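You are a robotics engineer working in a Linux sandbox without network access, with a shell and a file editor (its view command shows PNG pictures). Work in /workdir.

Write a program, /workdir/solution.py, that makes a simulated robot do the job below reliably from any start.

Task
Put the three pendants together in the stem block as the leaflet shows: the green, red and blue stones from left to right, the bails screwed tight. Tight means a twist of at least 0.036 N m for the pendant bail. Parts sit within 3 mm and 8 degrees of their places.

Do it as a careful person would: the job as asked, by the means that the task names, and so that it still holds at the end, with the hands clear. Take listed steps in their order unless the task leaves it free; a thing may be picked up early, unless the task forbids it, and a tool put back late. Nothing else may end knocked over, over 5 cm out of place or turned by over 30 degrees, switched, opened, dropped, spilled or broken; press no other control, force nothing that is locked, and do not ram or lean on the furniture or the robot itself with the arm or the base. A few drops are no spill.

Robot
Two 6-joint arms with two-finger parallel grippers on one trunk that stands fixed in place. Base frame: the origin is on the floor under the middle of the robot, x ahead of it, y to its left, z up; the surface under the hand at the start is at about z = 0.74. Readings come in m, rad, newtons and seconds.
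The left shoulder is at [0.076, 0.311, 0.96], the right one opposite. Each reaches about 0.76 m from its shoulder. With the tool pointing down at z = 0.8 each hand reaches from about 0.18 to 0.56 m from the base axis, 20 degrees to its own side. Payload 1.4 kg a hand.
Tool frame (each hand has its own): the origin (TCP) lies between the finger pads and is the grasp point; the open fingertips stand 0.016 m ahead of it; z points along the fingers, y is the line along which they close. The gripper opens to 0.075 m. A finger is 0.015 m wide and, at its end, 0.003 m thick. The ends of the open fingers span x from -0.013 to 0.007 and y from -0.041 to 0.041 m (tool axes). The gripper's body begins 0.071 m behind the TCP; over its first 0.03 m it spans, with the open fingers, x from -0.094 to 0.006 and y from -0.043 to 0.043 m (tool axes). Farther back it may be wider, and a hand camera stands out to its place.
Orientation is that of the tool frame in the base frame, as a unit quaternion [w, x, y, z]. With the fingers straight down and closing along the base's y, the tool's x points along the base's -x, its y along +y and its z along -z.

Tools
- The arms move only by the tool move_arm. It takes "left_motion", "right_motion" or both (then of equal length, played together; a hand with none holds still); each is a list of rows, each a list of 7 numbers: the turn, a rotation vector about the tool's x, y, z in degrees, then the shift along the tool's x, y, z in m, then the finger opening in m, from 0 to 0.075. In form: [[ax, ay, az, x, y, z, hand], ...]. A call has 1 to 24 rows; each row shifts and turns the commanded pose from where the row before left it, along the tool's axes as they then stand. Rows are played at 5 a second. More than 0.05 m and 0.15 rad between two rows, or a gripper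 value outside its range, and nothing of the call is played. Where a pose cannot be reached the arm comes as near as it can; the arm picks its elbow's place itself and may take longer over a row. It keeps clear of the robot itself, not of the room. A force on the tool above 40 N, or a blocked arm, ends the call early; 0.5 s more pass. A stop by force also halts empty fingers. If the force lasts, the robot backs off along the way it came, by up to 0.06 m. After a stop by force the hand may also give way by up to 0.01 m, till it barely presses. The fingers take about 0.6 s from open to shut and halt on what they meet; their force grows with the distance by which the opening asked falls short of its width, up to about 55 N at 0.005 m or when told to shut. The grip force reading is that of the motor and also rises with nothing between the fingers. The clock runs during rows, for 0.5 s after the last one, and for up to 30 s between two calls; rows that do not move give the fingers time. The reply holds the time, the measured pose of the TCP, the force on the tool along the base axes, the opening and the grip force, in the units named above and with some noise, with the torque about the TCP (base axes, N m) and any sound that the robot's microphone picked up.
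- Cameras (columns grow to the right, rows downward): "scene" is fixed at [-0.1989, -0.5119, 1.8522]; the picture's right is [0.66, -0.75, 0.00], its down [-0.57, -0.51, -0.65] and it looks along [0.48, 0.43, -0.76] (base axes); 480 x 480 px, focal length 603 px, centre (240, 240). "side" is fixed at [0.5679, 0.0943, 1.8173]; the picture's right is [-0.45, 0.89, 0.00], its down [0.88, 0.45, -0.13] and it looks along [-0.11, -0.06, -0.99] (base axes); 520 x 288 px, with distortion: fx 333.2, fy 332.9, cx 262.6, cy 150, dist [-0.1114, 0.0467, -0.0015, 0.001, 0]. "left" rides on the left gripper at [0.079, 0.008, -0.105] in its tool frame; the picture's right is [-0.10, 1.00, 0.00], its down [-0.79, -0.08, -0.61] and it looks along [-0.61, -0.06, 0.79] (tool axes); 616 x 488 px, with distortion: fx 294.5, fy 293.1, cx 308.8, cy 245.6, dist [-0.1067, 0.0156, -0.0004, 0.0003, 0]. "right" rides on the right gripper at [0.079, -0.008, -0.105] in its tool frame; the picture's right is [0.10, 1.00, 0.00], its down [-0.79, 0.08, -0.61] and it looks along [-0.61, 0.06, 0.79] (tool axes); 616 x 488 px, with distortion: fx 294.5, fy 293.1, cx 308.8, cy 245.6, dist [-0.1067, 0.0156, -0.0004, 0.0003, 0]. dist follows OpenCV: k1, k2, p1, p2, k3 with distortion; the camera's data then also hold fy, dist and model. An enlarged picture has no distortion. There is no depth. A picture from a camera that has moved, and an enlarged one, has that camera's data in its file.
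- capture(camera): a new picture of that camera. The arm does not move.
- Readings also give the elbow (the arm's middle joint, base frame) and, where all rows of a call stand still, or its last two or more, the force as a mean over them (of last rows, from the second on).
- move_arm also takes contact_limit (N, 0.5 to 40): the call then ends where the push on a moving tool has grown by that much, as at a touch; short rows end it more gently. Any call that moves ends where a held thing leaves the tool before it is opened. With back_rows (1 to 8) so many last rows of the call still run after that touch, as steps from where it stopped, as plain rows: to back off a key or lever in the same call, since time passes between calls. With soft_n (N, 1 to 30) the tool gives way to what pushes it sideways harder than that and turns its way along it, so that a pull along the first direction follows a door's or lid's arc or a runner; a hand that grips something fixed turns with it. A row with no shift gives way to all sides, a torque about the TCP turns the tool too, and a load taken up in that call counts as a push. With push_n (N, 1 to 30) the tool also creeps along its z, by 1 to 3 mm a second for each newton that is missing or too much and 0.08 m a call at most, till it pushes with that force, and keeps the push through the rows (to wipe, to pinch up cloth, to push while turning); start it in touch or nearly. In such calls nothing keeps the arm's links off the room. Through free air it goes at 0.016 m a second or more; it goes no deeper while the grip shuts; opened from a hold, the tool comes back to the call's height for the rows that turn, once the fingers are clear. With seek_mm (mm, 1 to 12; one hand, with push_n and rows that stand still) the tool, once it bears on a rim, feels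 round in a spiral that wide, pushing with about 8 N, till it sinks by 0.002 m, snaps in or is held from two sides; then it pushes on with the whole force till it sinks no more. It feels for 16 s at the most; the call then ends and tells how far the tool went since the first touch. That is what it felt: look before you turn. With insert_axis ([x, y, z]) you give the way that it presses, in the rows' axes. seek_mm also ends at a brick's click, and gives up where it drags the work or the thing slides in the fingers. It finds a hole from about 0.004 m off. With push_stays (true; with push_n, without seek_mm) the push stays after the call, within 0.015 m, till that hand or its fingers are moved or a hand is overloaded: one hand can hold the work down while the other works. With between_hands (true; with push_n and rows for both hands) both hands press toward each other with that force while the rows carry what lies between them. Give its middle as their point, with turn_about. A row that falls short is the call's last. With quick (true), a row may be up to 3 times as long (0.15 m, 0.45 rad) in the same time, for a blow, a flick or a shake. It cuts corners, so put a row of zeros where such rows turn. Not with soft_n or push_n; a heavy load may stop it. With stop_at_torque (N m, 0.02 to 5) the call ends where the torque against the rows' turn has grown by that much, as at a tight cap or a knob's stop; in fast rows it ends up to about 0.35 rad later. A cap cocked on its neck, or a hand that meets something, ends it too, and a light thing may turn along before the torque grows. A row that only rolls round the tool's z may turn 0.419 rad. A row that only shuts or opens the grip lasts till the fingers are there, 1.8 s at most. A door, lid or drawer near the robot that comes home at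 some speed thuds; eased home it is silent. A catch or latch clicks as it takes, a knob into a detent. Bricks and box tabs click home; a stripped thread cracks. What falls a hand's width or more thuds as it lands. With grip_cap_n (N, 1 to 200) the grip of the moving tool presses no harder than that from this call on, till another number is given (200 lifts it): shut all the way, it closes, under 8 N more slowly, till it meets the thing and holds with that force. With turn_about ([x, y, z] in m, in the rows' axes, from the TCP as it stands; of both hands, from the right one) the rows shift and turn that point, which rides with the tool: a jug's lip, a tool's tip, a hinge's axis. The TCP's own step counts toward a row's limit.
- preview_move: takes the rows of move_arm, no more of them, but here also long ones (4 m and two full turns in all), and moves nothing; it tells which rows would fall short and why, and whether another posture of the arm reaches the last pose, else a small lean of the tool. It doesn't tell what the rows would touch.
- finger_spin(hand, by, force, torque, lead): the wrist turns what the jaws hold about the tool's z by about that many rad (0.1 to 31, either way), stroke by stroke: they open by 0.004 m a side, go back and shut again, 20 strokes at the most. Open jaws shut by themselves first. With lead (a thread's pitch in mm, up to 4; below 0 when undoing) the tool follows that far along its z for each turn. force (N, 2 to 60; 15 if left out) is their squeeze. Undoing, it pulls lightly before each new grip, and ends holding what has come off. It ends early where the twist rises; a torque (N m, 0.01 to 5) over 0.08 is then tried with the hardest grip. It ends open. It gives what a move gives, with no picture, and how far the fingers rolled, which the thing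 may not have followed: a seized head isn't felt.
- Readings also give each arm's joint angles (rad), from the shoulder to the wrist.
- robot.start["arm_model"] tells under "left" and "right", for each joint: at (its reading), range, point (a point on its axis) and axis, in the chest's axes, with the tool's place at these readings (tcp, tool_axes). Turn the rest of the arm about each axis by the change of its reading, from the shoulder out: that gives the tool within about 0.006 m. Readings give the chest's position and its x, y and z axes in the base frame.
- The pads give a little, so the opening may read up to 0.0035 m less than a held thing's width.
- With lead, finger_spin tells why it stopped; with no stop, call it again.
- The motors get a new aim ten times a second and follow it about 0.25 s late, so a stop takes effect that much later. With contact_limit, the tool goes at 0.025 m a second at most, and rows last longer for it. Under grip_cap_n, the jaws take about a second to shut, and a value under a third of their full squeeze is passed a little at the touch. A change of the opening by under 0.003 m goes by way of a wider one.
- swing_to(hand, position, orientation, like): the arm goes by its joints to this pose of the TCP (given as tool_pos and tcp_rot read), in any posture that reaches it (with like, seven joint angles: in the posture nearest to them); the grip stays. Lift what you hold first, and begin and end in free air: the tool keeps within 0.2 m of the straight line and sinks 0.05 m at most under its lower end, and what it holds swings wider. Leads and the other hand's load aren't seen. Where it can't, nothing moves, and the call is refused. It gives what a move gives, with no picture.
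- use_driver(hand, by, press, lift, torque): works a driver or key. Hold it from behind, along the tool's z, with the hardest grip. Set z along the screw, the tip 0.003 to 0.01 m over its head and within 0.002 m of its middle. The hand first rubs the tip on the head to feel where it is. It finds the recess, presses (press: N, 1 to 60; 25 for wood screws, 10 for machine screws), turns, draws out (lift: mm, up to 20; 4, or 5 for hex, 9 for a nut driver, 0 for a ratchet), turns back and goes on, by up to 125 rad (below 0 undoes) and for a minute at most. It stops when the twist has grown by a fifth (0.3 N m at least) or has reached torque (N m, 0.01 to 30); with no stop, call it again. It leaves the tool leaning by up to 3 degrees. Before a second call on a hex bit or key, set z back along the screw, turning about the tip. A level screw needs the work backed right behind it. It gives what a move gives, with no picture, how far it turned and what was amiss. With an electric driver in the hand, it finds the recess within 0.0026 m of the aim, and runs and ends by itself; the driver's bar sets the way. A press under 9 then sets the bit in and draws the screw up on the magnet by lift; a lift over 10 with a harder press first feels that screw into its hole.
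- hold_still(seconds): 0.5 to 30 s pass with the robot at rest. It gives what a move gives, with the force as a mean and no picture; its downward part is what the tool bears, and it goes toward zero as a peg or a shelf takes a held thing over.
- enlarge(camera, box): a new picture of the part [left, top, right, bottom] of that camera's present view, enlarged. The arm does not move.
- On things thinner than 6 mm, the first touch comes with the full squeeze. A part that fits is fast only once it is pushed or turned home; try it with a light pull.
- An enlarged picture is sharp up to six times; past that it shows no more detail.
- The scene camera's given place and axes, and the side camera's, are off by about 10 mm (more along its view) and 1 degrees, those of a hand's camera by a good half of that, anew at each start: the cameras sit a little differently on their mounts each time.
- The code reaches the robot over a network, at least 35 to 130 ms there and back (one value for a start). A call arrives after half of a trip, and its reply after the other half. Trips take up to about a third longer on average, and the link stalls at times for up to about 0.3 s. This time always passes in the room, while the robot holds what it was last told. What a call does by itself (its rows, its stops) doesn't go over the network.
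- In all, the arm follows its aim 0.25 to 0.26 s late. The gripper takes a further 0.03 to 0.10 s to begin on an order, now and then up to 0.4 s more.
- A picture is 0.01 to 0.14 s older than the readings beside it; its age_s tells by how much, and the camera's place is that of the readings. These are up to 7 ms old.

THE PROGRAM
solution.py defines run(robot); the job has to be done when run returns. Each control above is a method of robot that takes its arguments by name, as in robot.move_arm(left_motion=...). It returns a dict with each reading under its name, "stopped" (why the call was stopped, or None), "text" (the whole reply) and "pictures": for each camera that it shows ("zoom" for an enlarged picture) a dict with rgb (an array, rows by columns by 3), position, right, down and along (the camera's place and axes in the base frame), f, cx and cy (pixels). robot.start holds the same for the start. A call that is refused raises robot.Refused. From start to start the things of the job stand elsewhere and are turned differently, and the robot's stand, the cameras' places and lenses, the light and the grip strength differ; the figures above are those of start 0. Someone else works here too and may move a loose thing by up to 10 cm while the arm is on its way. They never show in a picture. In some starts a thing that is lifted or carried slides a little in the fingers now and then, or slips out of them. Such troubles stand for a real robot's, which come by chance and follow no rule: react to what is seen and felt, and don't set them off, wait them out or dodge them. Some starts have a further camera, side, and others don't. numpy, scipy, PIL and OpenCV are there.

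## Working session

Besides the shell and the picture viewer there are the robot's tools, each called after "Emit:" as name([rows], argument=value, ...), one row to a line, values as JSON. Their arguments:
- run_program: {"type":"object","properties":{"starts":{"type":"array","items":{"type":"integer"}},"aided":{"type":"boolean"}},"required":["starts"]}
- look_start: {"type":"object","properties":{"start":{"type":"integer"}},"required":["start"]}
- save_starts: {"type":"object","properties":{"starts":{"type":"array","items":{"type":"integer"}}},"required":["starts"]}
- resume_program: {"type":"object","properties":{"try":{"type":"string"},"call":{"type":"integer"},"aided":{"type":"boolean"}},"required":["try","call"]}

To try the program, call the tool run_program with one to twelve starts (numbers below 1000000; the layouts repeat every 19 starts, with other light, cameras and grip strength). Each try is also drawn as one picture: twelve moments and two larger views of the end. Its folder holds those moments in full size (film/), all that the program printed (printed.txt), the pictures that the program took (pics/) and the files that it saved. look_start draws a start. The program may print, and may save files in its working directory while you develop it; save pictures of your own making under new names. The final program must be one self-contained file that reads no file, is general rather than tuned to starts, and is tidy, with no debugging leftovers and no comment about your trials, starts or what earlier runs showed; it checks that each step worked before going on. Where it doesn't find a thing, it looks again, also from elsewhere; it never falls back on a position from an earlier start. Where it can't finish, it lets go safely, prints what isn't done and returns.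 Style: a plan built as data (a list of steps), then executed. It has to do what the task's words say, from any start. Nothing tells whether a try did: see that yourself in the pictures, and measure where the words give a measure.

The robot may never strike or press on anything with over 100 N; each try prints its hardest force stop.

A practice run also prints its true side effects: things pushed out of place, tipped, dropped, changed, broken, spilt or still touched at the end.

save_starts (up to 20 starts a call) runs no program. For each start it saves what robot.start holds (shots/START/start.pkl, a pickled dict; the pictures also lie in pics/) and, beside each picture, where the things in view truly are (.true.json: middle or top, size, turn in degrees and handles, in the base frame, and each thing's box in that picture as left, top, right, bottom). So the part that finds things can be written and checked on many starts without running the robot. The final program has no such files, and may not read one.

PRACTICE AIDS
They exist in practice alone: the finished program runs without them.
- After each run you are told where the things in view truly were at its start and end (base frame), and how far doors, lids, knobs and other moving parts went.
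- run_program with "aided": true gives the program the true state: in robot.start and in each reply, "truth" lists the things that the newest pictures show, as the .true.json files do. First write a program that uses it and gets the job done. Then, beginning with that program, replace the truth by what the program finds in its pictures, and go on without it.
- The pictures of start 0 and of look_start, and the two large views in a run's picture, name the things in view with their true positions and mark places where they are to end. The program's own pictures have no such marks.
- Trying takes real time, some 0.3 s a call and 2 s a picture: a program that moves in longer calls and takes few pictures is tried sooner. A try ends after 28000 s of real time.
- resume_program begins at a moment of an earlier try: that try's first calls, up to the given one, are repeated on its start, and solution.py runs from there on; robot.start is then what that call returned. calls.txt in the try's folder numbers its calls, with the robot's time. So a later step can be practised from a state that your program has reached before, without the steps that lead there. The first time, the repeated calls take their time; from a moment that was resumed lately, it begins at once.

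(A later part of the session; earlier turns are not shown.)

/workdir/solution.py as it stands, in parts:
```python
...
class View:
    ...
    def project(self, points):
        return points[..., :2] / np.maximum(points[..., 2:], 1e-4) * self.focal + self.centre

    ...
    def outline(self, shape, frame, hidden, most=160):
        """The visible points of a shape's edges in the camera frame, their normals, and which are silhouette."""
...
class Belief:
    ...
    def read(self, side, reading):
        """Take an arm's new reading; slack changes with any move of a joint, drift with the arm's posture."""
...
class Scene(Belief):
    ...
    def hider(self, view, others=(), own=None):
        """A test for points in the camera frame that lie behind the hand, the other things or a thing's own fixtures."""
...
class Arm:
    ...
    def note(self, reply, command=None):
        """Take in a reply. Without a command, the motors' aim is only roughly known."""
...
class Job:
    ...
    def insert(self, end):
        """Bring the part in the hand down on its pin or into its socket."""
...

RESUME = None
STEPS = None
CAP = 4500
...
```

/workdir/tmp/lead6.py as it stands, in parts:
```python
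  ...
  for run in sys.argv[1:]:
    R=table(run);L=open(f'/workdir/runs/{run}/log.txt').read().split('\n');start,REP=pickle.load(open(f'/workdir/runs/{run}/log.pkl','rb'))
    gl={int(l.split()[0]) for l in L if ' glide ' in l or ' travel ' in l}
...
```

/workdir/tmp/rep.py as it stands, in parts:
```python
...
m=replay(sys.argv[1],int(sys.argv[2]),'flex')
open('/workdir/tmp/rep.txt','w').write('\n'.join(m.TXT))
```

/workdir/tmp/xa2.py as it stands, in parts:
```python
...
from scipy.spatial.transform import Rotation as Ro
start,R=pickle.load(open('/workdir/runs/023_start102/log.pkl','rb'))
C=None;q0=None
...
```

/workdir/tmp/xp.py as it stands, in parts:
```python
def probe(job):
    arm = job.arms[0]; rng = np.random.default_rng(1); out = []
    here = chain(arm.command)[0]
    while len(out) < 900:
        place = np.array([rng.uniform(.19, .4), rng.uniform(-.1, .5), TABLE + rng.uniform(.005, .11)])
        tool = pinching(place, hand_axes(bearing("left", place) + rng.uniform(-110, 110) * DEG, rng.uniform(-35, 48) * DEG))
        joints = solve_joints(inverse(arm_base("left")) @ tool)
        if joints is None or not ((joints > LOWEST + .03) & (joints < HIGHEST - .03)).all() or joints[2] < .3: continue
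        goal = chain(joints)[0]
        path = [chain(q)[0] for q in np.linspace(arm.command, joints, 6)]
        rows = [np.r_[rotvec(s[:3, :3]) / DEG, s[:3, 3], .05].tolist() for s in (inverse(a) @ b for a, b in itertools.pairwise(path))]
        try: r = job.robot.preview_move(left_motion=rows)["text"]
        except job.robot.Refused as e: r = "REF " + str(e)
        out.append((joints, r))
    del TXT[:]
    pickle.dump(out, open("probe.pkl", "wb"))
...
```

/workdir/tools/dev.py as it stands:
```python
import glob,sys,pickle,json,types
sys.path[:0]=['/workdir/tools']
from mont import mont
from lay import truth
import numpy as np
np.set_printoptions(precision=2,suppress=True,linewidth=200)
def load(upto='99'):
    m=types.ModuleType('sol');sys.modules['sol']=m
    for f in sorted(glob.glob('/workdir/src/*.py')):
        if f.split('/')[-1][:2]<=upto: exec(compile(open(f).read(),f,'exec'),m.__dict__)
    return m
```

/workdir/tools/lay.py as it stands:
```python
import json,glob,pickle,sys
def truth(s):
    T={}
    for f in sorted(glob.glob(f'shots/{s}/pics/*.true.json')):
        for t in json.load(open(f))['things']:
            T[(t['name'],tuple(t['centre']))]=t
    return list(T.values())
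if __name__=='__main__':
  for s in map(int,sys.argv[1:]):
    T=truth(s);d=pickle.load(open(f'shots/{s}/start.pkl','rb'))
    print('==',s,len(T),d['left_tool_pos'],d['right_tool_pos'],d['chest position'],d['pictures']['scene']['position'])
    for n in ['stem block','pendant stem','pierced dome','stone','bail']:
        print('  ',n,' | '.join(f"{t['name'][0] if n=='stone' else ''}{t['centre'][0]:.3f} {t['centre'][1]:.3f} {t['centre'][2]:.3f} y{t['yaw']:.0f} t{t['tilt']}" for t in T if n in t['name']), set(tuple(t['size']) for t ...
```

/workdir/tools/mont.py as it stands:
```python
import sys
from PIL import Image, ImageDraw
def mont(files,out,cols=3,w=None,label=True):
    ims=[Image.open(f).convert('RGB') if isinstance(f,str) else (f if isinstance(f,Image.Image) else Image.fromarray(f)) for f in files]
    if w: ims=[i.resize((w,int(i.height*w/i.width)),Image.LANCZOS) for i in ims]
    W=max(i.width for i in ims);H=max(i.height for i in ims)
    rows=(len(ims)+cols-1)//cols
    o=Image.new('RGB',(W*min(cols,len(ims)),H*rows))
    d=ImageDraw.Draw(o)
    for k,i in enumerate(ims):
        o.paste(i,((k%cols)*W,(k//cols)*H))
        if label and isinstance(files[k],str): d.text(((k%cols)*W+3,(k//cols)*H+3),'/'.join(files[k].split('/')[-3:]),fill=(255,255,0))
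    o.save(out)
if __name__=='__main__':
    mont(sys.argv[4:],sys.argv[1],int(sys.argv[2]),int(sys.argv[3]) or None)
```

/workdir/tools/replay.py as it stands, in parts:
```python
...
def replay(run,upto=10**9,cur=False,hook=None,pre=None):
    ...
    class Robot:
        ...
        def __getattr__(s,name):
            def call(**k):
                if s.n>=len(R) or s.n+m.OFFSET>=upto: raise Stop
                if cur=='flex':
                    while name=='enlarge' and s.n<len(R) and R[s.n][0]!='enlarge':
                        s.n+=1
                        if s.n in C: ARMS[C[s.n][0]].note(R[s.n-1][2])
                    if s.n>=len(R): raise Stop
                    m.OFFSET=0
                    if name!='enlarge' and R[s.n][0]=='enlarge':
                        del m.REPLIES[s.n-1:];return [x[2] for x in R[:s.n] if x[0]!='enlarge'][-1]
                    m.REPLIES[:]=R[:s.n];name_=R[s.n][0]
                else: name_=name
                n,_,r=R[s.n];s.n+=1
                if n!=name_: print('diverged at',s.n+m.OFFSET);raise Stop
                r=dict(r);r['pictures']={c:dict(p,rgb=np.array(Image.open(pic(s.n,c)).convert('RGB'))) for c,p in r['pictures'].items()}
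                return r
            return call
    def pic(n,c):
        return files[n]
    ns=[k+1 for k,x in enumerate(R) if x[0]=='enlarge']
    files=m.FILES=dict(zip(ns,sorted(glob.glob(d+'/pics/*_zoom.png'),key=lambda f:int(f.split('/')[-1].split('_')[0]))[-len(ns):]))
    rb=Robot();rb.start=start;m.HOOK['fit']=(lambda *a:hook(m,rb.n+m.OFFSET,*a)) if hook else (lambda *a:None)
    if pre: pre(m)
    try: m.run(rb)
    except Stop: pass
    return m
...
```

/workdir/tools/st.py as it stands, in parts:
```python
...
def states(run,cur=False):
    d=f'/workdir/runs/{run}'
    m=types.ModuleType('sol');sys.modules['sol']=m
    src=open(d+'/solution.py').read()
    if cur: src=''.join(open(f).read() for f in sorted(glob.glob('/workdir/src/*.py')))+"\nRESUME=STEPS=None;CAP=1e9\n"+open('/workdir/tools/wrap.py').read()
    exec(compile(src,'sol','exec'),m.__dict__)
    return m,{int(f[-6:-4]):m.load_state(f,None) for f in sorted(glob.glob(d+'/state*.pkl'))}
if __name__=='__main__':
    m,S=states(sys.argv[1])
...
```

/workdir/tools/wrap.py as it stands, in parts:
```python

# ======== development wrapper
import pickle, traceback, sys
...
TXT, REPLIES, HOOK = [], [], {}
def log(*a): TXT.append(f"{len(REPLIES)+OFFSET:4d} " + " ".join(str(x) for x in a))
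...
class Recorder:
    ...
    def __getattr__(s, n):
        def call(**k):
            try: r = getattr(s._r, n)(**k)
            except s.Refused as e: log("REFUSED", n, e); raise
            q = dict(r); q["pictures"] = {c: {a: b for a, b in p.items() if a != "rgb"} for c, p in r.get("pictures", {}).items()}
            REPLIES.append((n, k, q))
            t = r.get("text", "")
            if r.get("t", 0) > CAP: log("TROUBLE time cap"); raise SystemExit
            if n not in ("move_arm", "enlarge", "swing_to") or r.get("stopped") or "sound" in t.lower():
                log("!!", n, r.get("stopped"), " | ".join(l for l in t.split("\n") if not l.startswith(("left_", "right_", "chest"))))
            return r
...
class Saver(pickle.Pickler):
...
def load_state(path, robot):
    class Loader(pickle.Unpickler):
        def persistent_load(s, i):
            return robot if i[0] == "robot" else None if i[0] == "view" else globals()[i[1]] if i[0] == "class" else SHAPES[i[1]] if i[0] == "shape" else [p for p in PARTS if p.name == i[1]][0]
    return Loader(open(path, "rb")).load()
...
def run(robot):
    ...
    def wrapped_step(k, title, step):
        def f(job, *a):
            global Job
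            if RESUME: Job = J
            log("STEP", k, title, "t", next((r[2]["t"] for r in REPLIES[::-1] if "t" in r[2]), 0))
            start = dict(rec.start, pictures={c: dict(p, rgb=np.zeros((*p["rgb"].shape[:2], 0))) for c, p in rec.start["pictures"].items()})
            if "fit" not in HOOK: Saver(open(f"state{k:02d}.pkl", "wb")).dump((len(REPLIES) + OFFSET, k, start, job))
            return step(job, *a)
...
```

```bash
cd /workdir; tools/lg 026_start100 330 350 "zzz" | tail -32; echo; tools/lg 026_start103 305 325 zzz | tail -22; echo; tools/lg 026_start100 406 406 "board:"
```

```text
 338 fit right lower dome: sup 0.74 sur 1.2 d [0.3 -0.2 -0.1] [1.1 -1.4 -0.] 
 338 fit right lower dome: sup 0.71 sur 0.8 d [0.3 -0.2 -0.2] [2.2 -0.9 0.4] 
 338 fit left board: sup 1.00 sur 0.7 d [0.2 0.3 -0.] [0.1 0. -0.1] 
 338 = right lower dome in left board [70.3 0. 25.6] axis [0.4 -0.5] yaw 0.0
 339 glide l miss [-0.5 -0.5 -0.2] [0.2 0.2 -0.3] z 43.3 F [-0.1, -0.4, 1.4] Tz 0.07 w 54.2
 340 fit right lower dome: sup 0.76 sur 1.7 d [0. 0.6 -0.6] [0.8 -0.2 -0.1] 
 340 fit right lower dome: sup 0.72 sur 0.4 d [0.1 0.4 -0.3] [0.6 -0.1 0.5] 
 340 fit left board: sup 1.00 sur 0.6 d [-0.1 0.1 -0.1] [0. 0. 0.] 
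 340 = right lower dome in left board [70.4 0.2 25.6] axis [0.7 -0.6] yaw 0.0
 341 stroke l miss [0.6 -0.6 -0.3] [-0. -0.1 -0.2] q3 -0.3
 343 fit right lower dome: sup 0.80 sur 0.7 d [-0.2 -0.1 -0.4] [-0.6 0.1 0.1] 
 343 fit right lower dome: sup 0.77 sur 0.4 d [-0.2 -0.2 0.2] [1. -0.5 -0.2] 
 343 fit left board: sup 1.00 sur 0.9 d [-0.2 0. -0.] [-0. 0. 0.1] 
 343 = right lower dome in left board [70.4 0.3 25.6] axis [0.5 -0.6] yaw 0.0
 345 grip l (0, 15) -> 39.4 14.0
 345 = right lower dome before [-1.7 0. 13.8] axis [14.3 -0.5] yaw -179.7
 346 glide l miss [0.5 -0.7 -0.8] [-0. -0.2 -0.] z 68.7 F [-0.4, -0.6, -1.4] Tz 0.02 w 39.4
 347 fit right lower dome: sup 0.74 sur 0.5 d [-0.1 -0.2 0.1] [0.1 0.1 0.1] 
 347 fit right lower dome: sup 0.75 sur 0.4 d [-0.1 -0.1 0.3] [0.2 -0. 0.5] 
 347 fit left board: sup 1.00 sur 1.0 d [0.2 0.4 0.1] [0.1 0. -0.1] 
 347 = right lower dome in ('left', 'tool') [-1.9 -0.1 13.7] axis [14.2 -0.4] yaw -179.7
 348 glide l miss [0.5 -0.3 -1.3] [0. 0.2 -0.] z 99.8 F [-0.6, 0.2, -1.9] Tz 0.02 w 39.4
 349 travel l [313.8 -49.1 852.3] tilt 14 miss [1. -1.7 -0.1] w 39.4
 350 fit right lower dome: sup 0.82 sur 0.6 d [-0.2 0.1 -0.] [0.9 0.5 0.2] 
 350 fit right lower dome: sup 0.82 sur 0.6 d [-0.1 0.1 0.2] [1.3 0.5 0.1] 
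 350 fit right stem: none
 350 fit block: sup 0.47 sur 0.7 d [-0.6 -0.5 -0.4] [-0.1 0.1 0.] REJ
 350 = right lower dome in ('left', 'tool') [-1.7 -0.1 13.7] axis [14. 0.1] yaw -179.8
 350 mouth off [-0.9 1.9 35.] [-0.6 -0.1 -0.1] true-believed [2. 1.1 1.3] tilt 179 stems [0, 0, 0]
 350 TROUBLE the right stem is not where it was
 350 RECOVER
 350 SETDOWN

 317 fit right lower dome: sup 0.72 sur 0.8 d [0.2 -0.1 0.] [-0.8 0.3 0.2] 
 317 fit right lower dome: sup 0.74 sur 0.4 d [0.2 -0.1 -0.] [-1. 0.4 0.1] 
 317 fit left board: sup 0.97 sur 0.1 d [0. 0. -0.] [0. -0. -0.] 
 317 = right lower dome in left board [69.8 0.2 25.6] axis [-1.2 0.2] yaw 0.0
 319 grip l (0, 15) -> 39.1 13.9
 319 = right lower dome before [-0.1 0. 15.5] axis [13.7 -0.2] yaw -0.1
 320 glide l miss [-0.5 -0.5 -2.9] [0.1 0.4 -0.1] z 72.0 F [-1.4, -0.3, -1.5] Tz 0.01 w 39.1
 321 fit right lower dome: sup 0.68 sur 1.3 d [0. 0.6 0.5] [-0. -0.1 -0.] 
 321 fit right lower dome: sup 0.61 sur 0.7 d [-0. -0. 1.7] [1.4 -0.7 0.1] 
 321 fit left board: sup 0.50 sur 1.7 d [-0.1 1.2 -0.1] [0.1 0. 0.1] REJ
 321 = right lower dome in ('left', 'tool') [-0.7 -0. 15.3] axis [13.7 -0.1] yaw -0.1
 322 glide l miss [0.3 0.1 -2.7] [0. 0.3 0.] z 101.2 F [-0.2, -0.8, -1.8] Tz -0.01 w 39.1
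 324 travel l [317.3 -51.3 853.7] tilt 14 miss [0.3 1. -2.9] w 39.1
 325 fit right lower dome: sup 0.86 sur 0.8 d [-0.4 -0.4 -0.] [0.3 0.5 0.] 
 325 fit right lower dome: sup 0.86 sur 0.5 d [-0.4 -0.4 -0.1] [0.5 0.8 -0.1] 
 325 fit right stem: none
 325 fit block: sup 0.46 sur 0.7 d [-0. -0.9 -0.3] [-0.1 -0. 0.] REJ
 325 = right lower dome in ('left', 'tool') [-0.5 0. 15.4] axis [13.7 0.2] yaw -0.2
 325 mouth off [-0.1 -0.8 37.8] [0.2 0.2 0.2] true-believed [1.6 1. -0.5] tilt 179 stems [0, 0, 0]
 325 TROUBLE the right stem is not where it was
 325 RECOVER
 325 SETDOWN

 406 fit block: sup 0.57 sur 0.3 d [-6.4 -0. 0.] [-0. 0. -0.3] 
 406 fit block: sup 0.70 sur 5.9 d [3.5 -0.8 -0.7] [-0.1 0.1 0.3] REJ
 406 fit block: sup 0.62 sur 6.7 d [3.3 -0. -0.4] [0. -0. 1.] REJ
 406 fit block: sup 0.89 sur 8.1 d [4.7 -1.1 -2.6] [-0.1 0.1 0.] REJ
 406 fit block: sup 0.36 sur 1.8 d [-0.6 -1.3 0.1] [0. -0. 0.1] REJ
 406 fit block: sup 0.14 sur 0.5 d [0. -0.3 -0.2] [0. -0. 0.] REJ
 406 fit block: sup 0.74 sur 3.8 d [2. 1.6 -0.7] [0. -0. 0.5] 
 406 fit block: sup 0.11 sur 0.4 d [0.1 0. -0.1] [0. 0. -0.] REJ
 406 fit block: sup 0.73 sur 4.3 d [2.2 -0.3 -1.7] [0.1 0.1 0.2] 
 406 fit block: sup 0.88 sur 5.8 d [2.7 0.5 -0.9] [0.2 0.1 -0.5] 
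 406 TROUBLE the block is not to be seen
 406 RECOVER
```

```bash
cd /workdir && cat > tools/rp.py <<'E'
"""rp.py RUN calls... [cur] [w=] [cols=] [crop=] [log] [n=] [frm=call]: replay from the nearest state; overlays -> tmp/m.png"""
import sys,os;sys.path.insert(0,'/workdir/tools')
from dev import *
import cv2
from PIL import Image
class Stop(BaseException): pass
def source(d,cur):
    src=open(d+'/solution.py').read()
    if cur: src=''.join(open(f).read() for f in sorted(glob.glob('/workdir/src/*.py')))+src[src.index('\nRESUME = '):src.index('# ======== development')]+open('/workdir/tools/wrap.py').read()
    m=types.ModuleType('sol');sys.modules['sol']=m;exec(compile(src,'sol','exec'),m.__dict__);return m
def data(run):
    d=f'/workdir/runs/{run}';start,R=pickle.load(open(d+'/log.pkl','rb'))
    base=int(open(d+'/log.txt').readline().split()[0])
    ns=[base+k+1 for k,x in enumerate(R) if x[0]=='enlarge']
    files=dict(zip(ns,sorted(glob.glob(d+'/pics/*_zoom.png'),key=lambda f:int(f.split('/')[-1].split('_')[0]))[-len(ns):]))
    return d,start,R,base,files
def replay(run,first,upto,cur=False,hook=None,pre=None):
    d,start,R,base,files=data(run);m=source(d,cur);m.FILES=files
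    S=sorted((m.load_state(f,None)[0],f) for f in glob.glob(d+'/state*.pkl'))
    n0,m.RESUME=[s for s in S if s[0]<first and not s[1].split('/')[-1].startswith('state01')][-1]
    class Robot:
        class Refused(Exception): pass
        n=n0
        def __getattr__(s,name):
            def call(**k):
                if cur:
                    while name=='enlarge' and s.n-base<len(R) and R[s.n-base][0]!='enlarge':
                        s.n+=1;m.REPLIES.append(R[s.n-base-1]);a=R[s.n-base-1][1];side=a.get('hand') or ('left' if 'left_motion' in a else 'right')
                        arm=[x for x in m.JOB.arms if x.side==side][0];arm.note(R[s.n-base-1][2],arm.command)
                    if s.n-base<len(R) and s.n<upto and name!='enlarge' and R[s.n-base][0]=='enlarge':
                        m.REPLIES.pop() if m.REPLIES else setattr(m,'OFFSET',m.OFFSET-1);return [x[2] for x in R[:s.n-base] if x[0]!='enlarge'][-1]
                if s.n-base>=len(R) or s.n>=upto: raise Stop
                n,_,r=R[s.n-base];s.n+=1
                if (n=='enlarge')!=(name=='enlarge'): print('diverged at',s.n);raise Stop
                r=dict(r);r['pictures']={c:dict(p,rgb=np.array(Image.open(files[s.n]).convert('RGB'))) for c,p in r['pictures'].items()}
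                return r
            return call
    rb=Robot();rb.start=start;m.HOOK['fit']=(lambda *a:hook(m,rb.n,*a)) if hook else (lambda *a:None);m.RB=rb
    _l=m.load_state
    def l(*a):
        s=_l(*a);m.JOB=s[3];s[3].views=[];return s
    m.load_state=l
    if pre: pre(m)
    try: m.run(rb)
    except Stop: pass
    return m
def draw(v,items,k=2):
    im=cv2.resize(np.clip(255*(v.rgb/255)**.7,0,255).astype(np.uint8),None,fx=k,fy=k,interpolation=cv2.INTER_CUBIC)
    for pts,col in items:
        for u in v.project(pts): cv2.circle(im,tuple(np.round(((u+.5)*k-.5)*16).astype(int).tolist()),26,col,-1,cv2.LINE_AA,4)
    return im
if __name__=='__main__':
    o=dict(x.split('=') for x in sys.argv if '=' in x);calls=[int(x) for x in sys.argv[2:] if x.isdigit()];V={}
    def hook(m,n,sc,view,name,exp,f):
        if n in calls and f is not None and np.array_equal(view.rgb[::50,::50],np.array(Image.open(m.FILES[n]).convert('RGB'))[::50,::50]):
            h=sc.hider(view,sc.shapes,name);ok=f.merit>=.5
            V.setdefault(n,(view,[]))[1].append((view.outline(sc.shapes[name],f.frame,h,120)[0],(0,255,0) if ok else (255,0,0)))
    files=data(sys.argv[1])[4];calls=[min(k for k in files if k>=n) for n in calls]
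    if 'raw' not in sys.argv: m=replay(sys.argv[1],int(o.get('frm',min(calls))),max(calls),'cur' in sys.argv,hook)
    ims=[]
    for n in calls:
        im=draw(*V[n]) if n in V else np.array(Image.open(files[n]).convert('RGB').resize((1232,976),Image.BICUBIC))
        c=float(o.get('crop',1));H,W=im.shape[:2];im=im[int(H*(1-c)/2):int(H*(1+c)/2),int(W*(1-c)/2):int(W*(1+c)/2)].copy()
        cv2.putText(im,str(n),(5,int(50*c)),0,1.6*c,(255,255,0),2);ims.append(im)
    mont(ims,'/workdir/tmp/'+o.get('out','m')+'.png',int(o.get('cols',min(3,len(ims)))),int(o.get('w',600)))
    if 'log' in sys.argv: print('\n'.join(m.TXT[-int(o.get('n',40)):]))
E
sed -i 's/f"state{k:02d}.pkl"/f"state{k:02d}_{len(REPLIES) + OFFSET}.pkl"/' tools/wrap.py
time python tools/rp.py 026_start100 350 w=900; tools/lg 026_start100 280 330 | grep -E "stem|block|mouth"
```

```text
 289 fit left stem: none
 289 fit block: sup 0.91 sur 1.6 d [-1.4 -1.3 0.4] [-0.2 0.1 -0.2] 
 289 mouth off [-0.3 0.4 35.3] [-0.2 -0.7 0.1] true-believed [1.9 -0.2 0.2] tilt 179 stems [0, 0, 0]
 291 fit left stem: none
 291 fit block: sup 0.94 sur 0.6 d [0. -0.1 0.3] [-0. 0. 0.] 
 291 mouth off [0.1 0.3 11.7] [0.1 0. 0.2] true-believed [1.6 -0.1 0.8] tilt 179 stems [0, 0, 0]
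 293 fit left stem: none
 293 fit block: sup 0.97 sur 1.3 d [0.3 0.3 0.] [0. -0. 0.1] 
 293 mouth off [0.3 0. 3.5] [0.2 -0.1 0.2] true-believed [1.4 0.2 1.] tilt 179 stems [0, 0, 0]
 299 fit block: sup 0.67 sur 0.7 d [-0.2 0.4 -0.3] [0.1 0.1 0.] 
 299 mouth off [0.2 -0.5 -22.5] [0.3 -0.4 0.3] true-believed [1.4 0.6 1.] tilt 179 stems [0, 0, 0]
 303 fit left stem: none
 303 fit block: sup 0.74 sur 1.4 d [-0.2 -0.4 0.2] [-0.1 0. 0.] 
 303 = left lower dome in left stem [-0.2 0.3 5.] axis [0. 0.] yaw 44.9
 318 fit middle stem: none
 318 fit block: sup 0.84 sur 1.4 d [-0.8 0.3 -0.3] [0. 0.1 0.3] 
 318 mouth off [-0.4 0.9 35.] [-0.3 0.1 0.3] true-believed [1.1 0.5 -0.7] tilt 179 stems [0, 0, 0]
 320 fit middle stem: none
 320 fit block: sup 0.68 sur 1.7 d [-0.4 0.7 -0.1] [0.1 0.1 -0.1] 
 320 mouth off [0.3 -0. 11.6] [0.7 0. -0.] true-believed [0.5 0.3 0.7] tilt 179 stems [0, 0, 0]
 325 fit middle stem: none
 325 fit block: sup 0.71 sur 0.6 d [-0. 0. -0.] [-0. 0. 0.1] 
 325 mouth off [0.2 0.4 3.4] [0.8 0.3 0.] true-believed [0.6 0.8 -0.1] tilt 179 stems [0, 0, 0]
real	0m11.124s
user	0m13.945s
sys	0m0.299s
```

View /workdir/tmp/m.png

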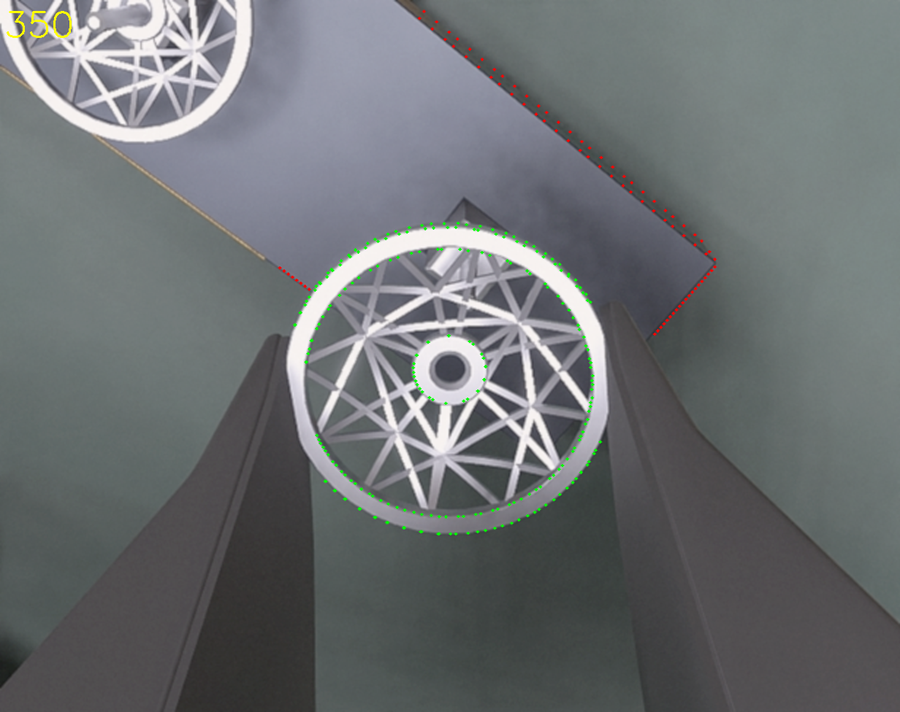

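```bash
cd /workdir && W=150 tools/lg 026_start105 125 141 "board:" | tail -22; echo; W=170 tools/lg 026_start105 440 576 | grep -E "STEP|identify|mouth|SETD|before|grip|sink" | cut -c1-150 | head -60
```

```text
 141 !! move_arm stopped in row 3 (left hand): the force on the tool passed its limit at 43 N (the readings are from after the stop); the commanded po
 141 TROUBLE the left arm stopped: stopped in row 3 (left hand): the force on the tool passed its limit at 43 N (the readings are from after the stop)
 141 RECOVER

 440 sink 4.3 went [0.1 0.2 -3.8] F [-0.4, 0.5, 1.8]
 441 sink 8.6 went [-0. 0.1 -6.4] F [0.8, -0.2, 5.1]
 443 grip l (np.float64(0.025),) -> 25.2 0.0
 450 identify green stone [334.1 270.2 750.] True [334.9 269.6 746.4] 85.1
 459 grip l (0, 20) -> 11.9 16.2
 459 = green stone before [2.8 0. 11.7] axis [37.5 -3.7] yaw 161.4
 465 mouth off [1.8 -0.9 34.5] [0.9 0.2 0.1] true-believed [0.7 0.2 -0.9] tilt 179 stems [0, 0, 0]
 467 mouth off [0.4 1. 13.3] [-0.6 -0. 0.] true-believed [1.1 0.5 -0.6] tilt 180 stems [0, 0, 0]
 473 mouth off [0.5 1.5 2.1] [-0.1 0.3 0.1] true-believed [2. 1. -0.4] tilt 179 stems [0, 0, 0]
 479 sink 5.0 went [0.2 0.9 -2.6] F [-0.6, 0.8, 2.6]
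 480 sink 9.9 went [0.4 2.5 -2.5] F [-0.6, 1.9, 3.6]
 481 mouth off [1.7 3.3 0.3] [-0.6 0.7 0.5] true-believed [1.9 0.2 0.4] tilt 179 stems [3, 0, 0]
 484 mouth off [1.9 0.1 11.3] [-1.3 0.1 0.1] true-believed [1.6 0.5 -0.6] tilt 179 stems [0, 0, 0]
 490 mouth off [0.2 0.7 2.9] [-0.7 0.5 -0.1] true-believed [1.3 -0.1 -0.2] tilt 179 stems [0, 0, 0]
 491 sink 5.0 went [-0.4 0.6 -5.1] F [0.9, 0.2, 1.5]
 492 sink 10.0 went [-0.3 0.5 -9.] F [-1.3, 0.5, 2.4]
 493 sink 15.1 went [0.1 0.9 -9.1] F [-1.4, 1.7, 4.2]
 494 mouth off [0.5 0.9 -6.1] [0.7 0.9 0.1] true-believed [1.1 0.5 -0.1] tilt 179 stems [1, 1, 0]
 497 mouth off [0.8 -0.1 11.3] [-0.6 -0. -0.] true-believed [1.7 -0.3 -0.6] tilt 180 stems [0, 0, 0]
 503 mouth off [0.3 -0.8 4.] [-0.4 0.1 -0.] true-believed [1.3 0.4 -0.2] tilt 179 stems [0, 0, 0]
 504 sink 5.3 went [0. 0.9 -6.3] F [0.3, 0.6, 1.1]
 505 sink 10.6 went [0. 1.2 -9.] F [-1.3, 1.0, 2.8]
 506 sink 15.9 went [0.5 1.4 -8.8] F [-0.2, 0.8, 4.5]
 507 mouth off [0.6 0. -4.7] [-0.5 0.2 0.2] true-believed [0.9 0.6 -0.5] tilt 179 stems [1, 1, 0]
 510 mouth off [-0.1 1. 11.2] [-0.4 -0.2 0.] true-believed [0.6 -0.4 -0.5] tilt 179 stems [0, 0, 0]
 512 mouth off [0.6 1.2 2.4] [-0.7 -0.5 0.] true-believed [0.9 -0.5 -0.7] tilt 179 stems [0, 0, 0]
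 513 sink 4.9 went [0.2 -0.4 -4.3] F [-0.2, -0.9, 0.6]
 514 sink 9.8 went [-0.1 -0. -7.4] F [-0.1, -1.3, 3.2]
 515 sink 14.7 went [0.6 0.1 -7.5] F [-0.3, 0.1, 3.9]
 516 mouth off [1.3 0.9 -5.] [-0.3 0. 0.1] true-believed [1.2 0.7 -0.3] tilt 179 stems [1, 1, 0]
 519 mouth off [1.3 0.3 11.1] [-0.2 0. -0.] true-believed [1.3 0.3 -0.4] tilt 180 stems [0, 0, 0]
 522 mouth off [1.1 0.1 3.6] [-0.3 -0.1 -0.] true-believed [1.4 -0.5 -0.9] tilt 179 stems [0, 0, 0]
 523 sink 5.2 went [-0.1 0.8 -6.4] F [-0.6, 0.6, 1.4]
 524 sink 10.4 went [0. 0.5 -9.2] F [-0.8, -0.5, 2.5]
 525 sink 15.6 went [0.6 1.1 -9.1] F [-2.8, 2.1, 4.2]
 526 mouth off [1.6 1. -5.6] [-1. 0.1 0.2] true-believed [0.9 -0.3 0.3] tilt 179 stems [2, 1, 0]
 529 mouth off [0.5 1.1 10.1] [0.3 -0.2 -0.] true-believed [1. -0.5 -0.4] tilt 180 stems [0, 0, 0]
 535 mouth off [0.2 0.6 1.8] [-0.3 -0.3 0.] true-believed [1.3 0.1 0.9] tilt 180 stems [0, 0, 0]
 541 sink 5.2 went [0.1 -0. -4.8] F [0.4, -0.9, 1.3]
 542 sink 10.5 went [-0.1 0.7 -10.3] F [0.3, 1.0, 2.3]
 543 sink 15.7 went [0.7 0.9 -10.4] F [-1.7, 2.1, 3.9]
 544 mouth off [0. 1.4 -6.7] [0.2 0.2 0.2] true-believed [1.5 0.2 0.4] tilt 180 stems [1, 1, 0]
 547 mouth off [0.9 0.1 11.4] [-0.4 -0.2 -0.1] true-believed [0.7 -0.4 0.2] tilt 180 stems [0, 0, 0]
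 553 mouth off [0.5 -1.2 2.8] [-0.2 0. -0.1] true-believed [1. -0.1 0.9] tilt 179 stems [0, 0, 0]
 559 sink 5.2 went [0.2 0.4 -5.3] F [-0.9, -0.7, 1.1]
 560 sink 10.3 went [-0.2 1.4 -9.6] F [-1.2, 1.1, 1.3]
 561 sink 15.5 went [0.1 1.8 -9.6] F [-1.6, 3.7, 4.1]
 562 mouth off [0.3 0.4 -6.1] [-0.7 -0.1 0.1] true-believed [1.2 0.3 0.7] tilt 179 stems [0, 1, 0]
 565 mouth off [0.6 0.1 9.9] [0.1 -0. -0.1] true-believed [1. 0.5 0.8] tilt 180 stems [0, 0, 0]
 571 mouth off [0.5 2.7 2.5] [0.3 -0.2 -0.3] true-believed [1. -0.1 0.2] tilt 180 stems [0, 0, 0]
 573 sink 5.1 went [0. 0.8 -3.5] F [0.6, -0.9, 2.4]
 574 sink 10.2 went [-0.1 3.2 -3.6] F [-1.4, 1.1, 3.8]
 575 mouth off [-0. 5.4 -0.4] [-0.8 -0.5 -0.] true-believed [1.5 0.4 1.1] tilt 179 stems [3, 0, 0]
 576 SETDOWN
```

```bash
cd /workdir && grep STEP runs/026_start114/log.txt | tr '\n' ';' | cut -c1-600; echo; W=170 tools/lg 026_start114 425 520 | grep -Ev "fit block" | cut -c1-150 | head -75
```

```text
   0 STEP 0 look round t 0;  73 STEP 1 find the parts t 58.3; 107 STEP 2 bring the block near t 153.3; 138 STEP 3 fit the left stem t 199.8; 170 STEP 4 fit the middle stem t 253.2; 209 STEP 5 fit the right stem t 324.1; 248 STEP 6 fit the left lower dome t 395.8; 284 STEP 7 fit the middle lower dome t 458.6; 324 STEP 8 fit the right lower dome t 525.1; 360 STEP 9 fit the green stone t 580.2; 394 STEP 10 fit the red stone t 633.2; 421 STEP 11 fit the blue stone t 670.1;

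 425 glide l miss [0.4 2.1 1.] [0.3 -0.2 0.4] z 31.3 F [2.4, -0.9, 1.6] Tz -0.03 w 21.7
 426 fit blue stone: sup 0.93 sur 1.3 d [0.1 -0.9 0.1] [-0. -0.1 -0.1] 
 426 = blue stone in None [573.4 209.2 755.4] axis [0. -0.] yaw 0.0
 427 stroke l miss [-0.6 -0.2 -5.8] [0.2 0. -0.] q3 0.14
 428 stroke l miss [-1.3 0.4 -5.9] [0.1 0.3 0.] q3 0.14
 429 stroke l miss [-3.4 0.5 -5.5] [0.2 1. 0.] q3 0.15
 430 stroke l miss [-0.6 0.1 -2.3] [0.2 0.3 0.] q3 0.18
 431 stroke l miss [-1. 0.1 -1.5] [0.1 0.3 0.1] q3 0.18
 433 fit blue stone: sup 0.90 sur 1.8 d [1.3 0.4 1.3] [0. -0.3 0.1] 
 433 = blue stone in None [573.3 209.3 755.5] axis [0. -0.] yaw 0.0
 435 grip l (0, 20) -> 12.4 16.1
 435 = blue stone before [5.4 0. 12.4] axis [-41.3 -1.7] yaw -160.8
 436 glide l miss [0.8 -0.4 2.1] [-0. -0.2 -0.] z 57.0 F [0.1, 0.5, -2.2] Tz 0.01 w 12.2
 437 fit blue stone: sup 0.69 sur 1.9 d [-0.1 0.7 -0.2] [-0.5 0.7 -0.2] 
 437 fit blue stone: sup 0.66 sur 1.3 d [1. 0.8 -0.5] [-1. -1.1 -0.4] 
 437 = blue stone in ('left', 'tool') [5.5 0.6 12.5] axis [-41.1 -1.6] yaw -160.8
 438 glide l miss [0.5 -0.4 3.5] [0.1 0.1 -0.] z 97.2 F [0.2, 0.1, -1.8] Tz 0.05 w 12.2
 439 travel l [323.6 -70.6 853.1] tilt 42 miss [1.7 -0.6 2.9] w 12.2
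 440 fit blue stone: sup 0.71 sur 1.6 d [0.6 0.3 -0.1] [-0.4 -0.2 -0.1] 
 440 fit blue stone: sup 0.88 sur 1.6 d [1.7 -1.7 -0.7] [-4.7 -5.5 0.7] 
 440 fit right lower dome: sup 0.86 sur 1.4 d [-0.7 -1.1 0.5] [0.2 0.5 -0.6] 
 440 = blue stone in ('left', 'tool') [5.4 0.4 12.5] axis [-40.2 -1.9] yaw -161.2
 440 mouth off [-1.3 0.7 31.2] [0.7 0.3 -0.2] true-believed [3. -2.3 -0.6] tilt 0 stems [0, 0, 0]
 441 glide l miss [1.2 -3.5 3.1] [-0.4 -0.3 -0.1] z 77.8 F [-0.2, 1.5, 0.7] Tz 0.02 w 12.2
 442 fit blue stone: sup 0.69 sur 1.5 d [0.5 0.3 -0.1] [0.1 0.1 -0.1] 
 442 fit blue stone: sup 0.87 sur 2.1 d [1.7 -1.7 -0.8] [-9.2 -8.8 1.] 
 442 fit right lower dome: sup 0.85 sur 2.4 d [1. 0.6 -0.1] [-0.1 0.3 0.3] 
 442 = blue stone in ('left', 'tool') [5.5 0.4 12.6] axis [-37.9 -1.9] yaw -161.8
 442 mouth off [-2.2 2.4 8.6] [1.5 1.1 0.1] true-believed [3. -2.1 0.] tilt 2 stems [0, 0, 0]
 443 stroke l miss [1.2 -1.9 3.] [-0.3 -0.3 0.] q3 0.44
 444 stroke l miss [1.6 -2.2 3.1] [-0.4 -0.5 0.] q3 0.43
 445 stroke l miss [0.3 -0.1 0.7] [0. -0.1 0.] q3 0.41
 446 fit blue stone: sup 0.57 sur 1.3 d [0.4 0.1 -0.1] [-1.9 -1.3 0.] 
 446 fit blue stone: sup 0.80 sur 0.9 d [1.1 -1. -0.6] [-2.5 -1.7 0.1] 
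 446 fit right lower dome: sup 0.66 sur 0.5 d [0.1 0.1 -0.2] [-0. -0.1 0.1] 
 446 = blue stone in ('left', 'tool') [5.4 0.3 12.5] axis [-40.6 -1.6] yaw -160.9
 446 mouth off [-0.6 -0. 2.5] [-2.6 -2.6 0.1] true-believed [2. -2.3 -0.9] tilt 4 stems [0, 0, 0]
 447 sink 4.9 went [1.5 -2. -2.] F [-0.7, 0.5, 2.9]
 448 sink 9.9 went [3.5 -5.3 -2.4] F [-0.1, 1.0, 3.1]
 449 fit blue stone: sup 0.71 sur 1.6 d [0.5 0.2 -0.2] [-2.2 -1.5 0.] 
 449 fit blue stone: sup 0.77 sur 4.3 d [1.4 -1.4 -0.7] [25.7 18.3 -1.1] 
 449 = blue stone in ('left', 'tool') [5.5 0.4 12.5] axis [-40.5 -1.6] yaw -160.9
 449 mouth off [3.3 -5.4 0.5] [-1.3 -1.7 0.2] true-believed [2.2 -2. -0.8] tilt 3 stems [0, 0, 8]
 450 glide l miss [-0.6 0.1 -1.8] [0.1 0.1 0.] z 76.8 F [0.5, 0.2, -1.8] Tz -0.01 w 12.2
 451 glide l miss [-0.6 0.8 -1.4] [0.1 -0.1 -0.1] z 82.5 F [2.2, -2.3, -0.6] Tz -0.03 w 12.2
 452 fit blue stone: sup 0.75 sur 1.2 d [-0. 0.2 0.1] [2.9 2.1 -0.1] 
 452 fit blue stone: sup 0.83 sur 0.7 d [0.2 -0.2 -0.1] [3.4 1.2 0.1] 
 452 fit right lower dome: sup 0.81 sur 1.4 d [-0.6 -0.8 0.2] [-0.2 0.2 -0.4] 
 452 = blue stone in ('left', 'tool') [5.4 0.1 12.4] axis [-42.2 -1.7] yaw -160.5
 452 mouth off [0.7 -0.1 13.2] [-1.4 -1.1 -0.3] true-believed [2.9 -1.3 -1.5] tilt 1 stems [0, 0, 0]
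 453 stroke l miss [-0.9 0.2 -0.2] [0. -0.1 -0.1] q3 0.52
 454 stroke l miss [0.2 -0.1 0.7] [0. -0.1 -0.2] q3 0.53
 455 fit blue stone: sup 0.79 sur 1.1 d [-0.1 0.2 -0.] [2.7 1.3 0.3] 
 455 fit blue stone: sup 0.81 sur 1.2 d [-1.1 1.7 0.4] [4.5 1.8 0.5] 
 455 fit right lower dome: sup 0.86 sur 0.8 d [0.3 0. 0.] [-0.1 0.1 0.1] 
 455 = blue stone in ('left', 'tool') [5.5 0. 12.4] axis [-42.2 -1.7] yaw -160.6
 455 mouth off [-0.6 0.1 2.] [-0. -0.1 -0.2] true-believed [3.3 -1.6 -0.3] tilt 1 stems [0, 0, 0]
 456 sink 4.8 went [1.6 -2.2 -1.4] F [-0.7, 1.5, 2.8]
 457 sink 9.6 went [3.1 -4.5 -3.5] F [0.8, -0.8, 2.0]
 458 fit blue stone: sup 0.67 sur 0.6 d [0.2 0.1 -0.1] [0.6 0.2 0.1] 
 458 fit blue stone: sup 0.86 sur 1.0 d [1.4 -1.6 -0.6] [-2.9 -2.4 0.2] 
 458 = blue stone in ('left', 'tool') [5.4 0.3 12.5] axis [-39.9 -1.8] yaw -161.2
 458 mouth off [3.3 -4.9 -1.2] [3. 2.2 -0.1] true-believed [3.7 -2. -0.] tilt 2 stems [0, 0, 0]
 459 glide l miss [-1. 1.4 -1.7] [0.5 0.2 0.] z 76.9 F [-0.4, -0.1, -1.9] Tz 0.02 w 12.2
 460 glide l miss [0. 1.4 -1.8] [0.6 -0. 0.1] z 82.7 F [-0.1, 0.8, -2.3] Tz 0.03 w 12.2
 461 fit blue stone: sup 0.73 sur 0.5 d [0.2 0.1 -0.1] [-0. -0. -0.] 
 461 fit blue stone: sup 0.74 sur 0.8 d [-0.6 1.1 0.3] [3.3 2.5 -0.1] 
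 461 fit right lower dome: sup 0.86 sur 0.9 d [0.2 -0.4 0.4] [-0.1 0.1 -0.3] 
 461 = blue stone in ('left', 'tool') [5.4 0.1 12.4] axis [-41.3 -1.7] yaw -160.8
 461 mouth off [-0.6 -1.2 13.3] [-0.5 -1. 0.1] true-believed [2.2 -2.3 -1.6] tilt 1 stems [0, 0, 0]
 462 stroke l miss [0.7 -0.2 1.5] [0. 0. -0.] q3 0.49
 463 stroke l miss [0.2 1.1 -0.9] [0. -0.1 0.] q3 0.48
 464 stroke l miss [0.7 0.4 0.2] [0. -0.1 0.1] q3 0.48
 465 stroke l miss [1. -0.4 1.6] [0. -0. -0.] q3 0.49
 466 stroke l miss [0. 0.4 -0.7] [0.1 0. -0.1] q3 0.48
```

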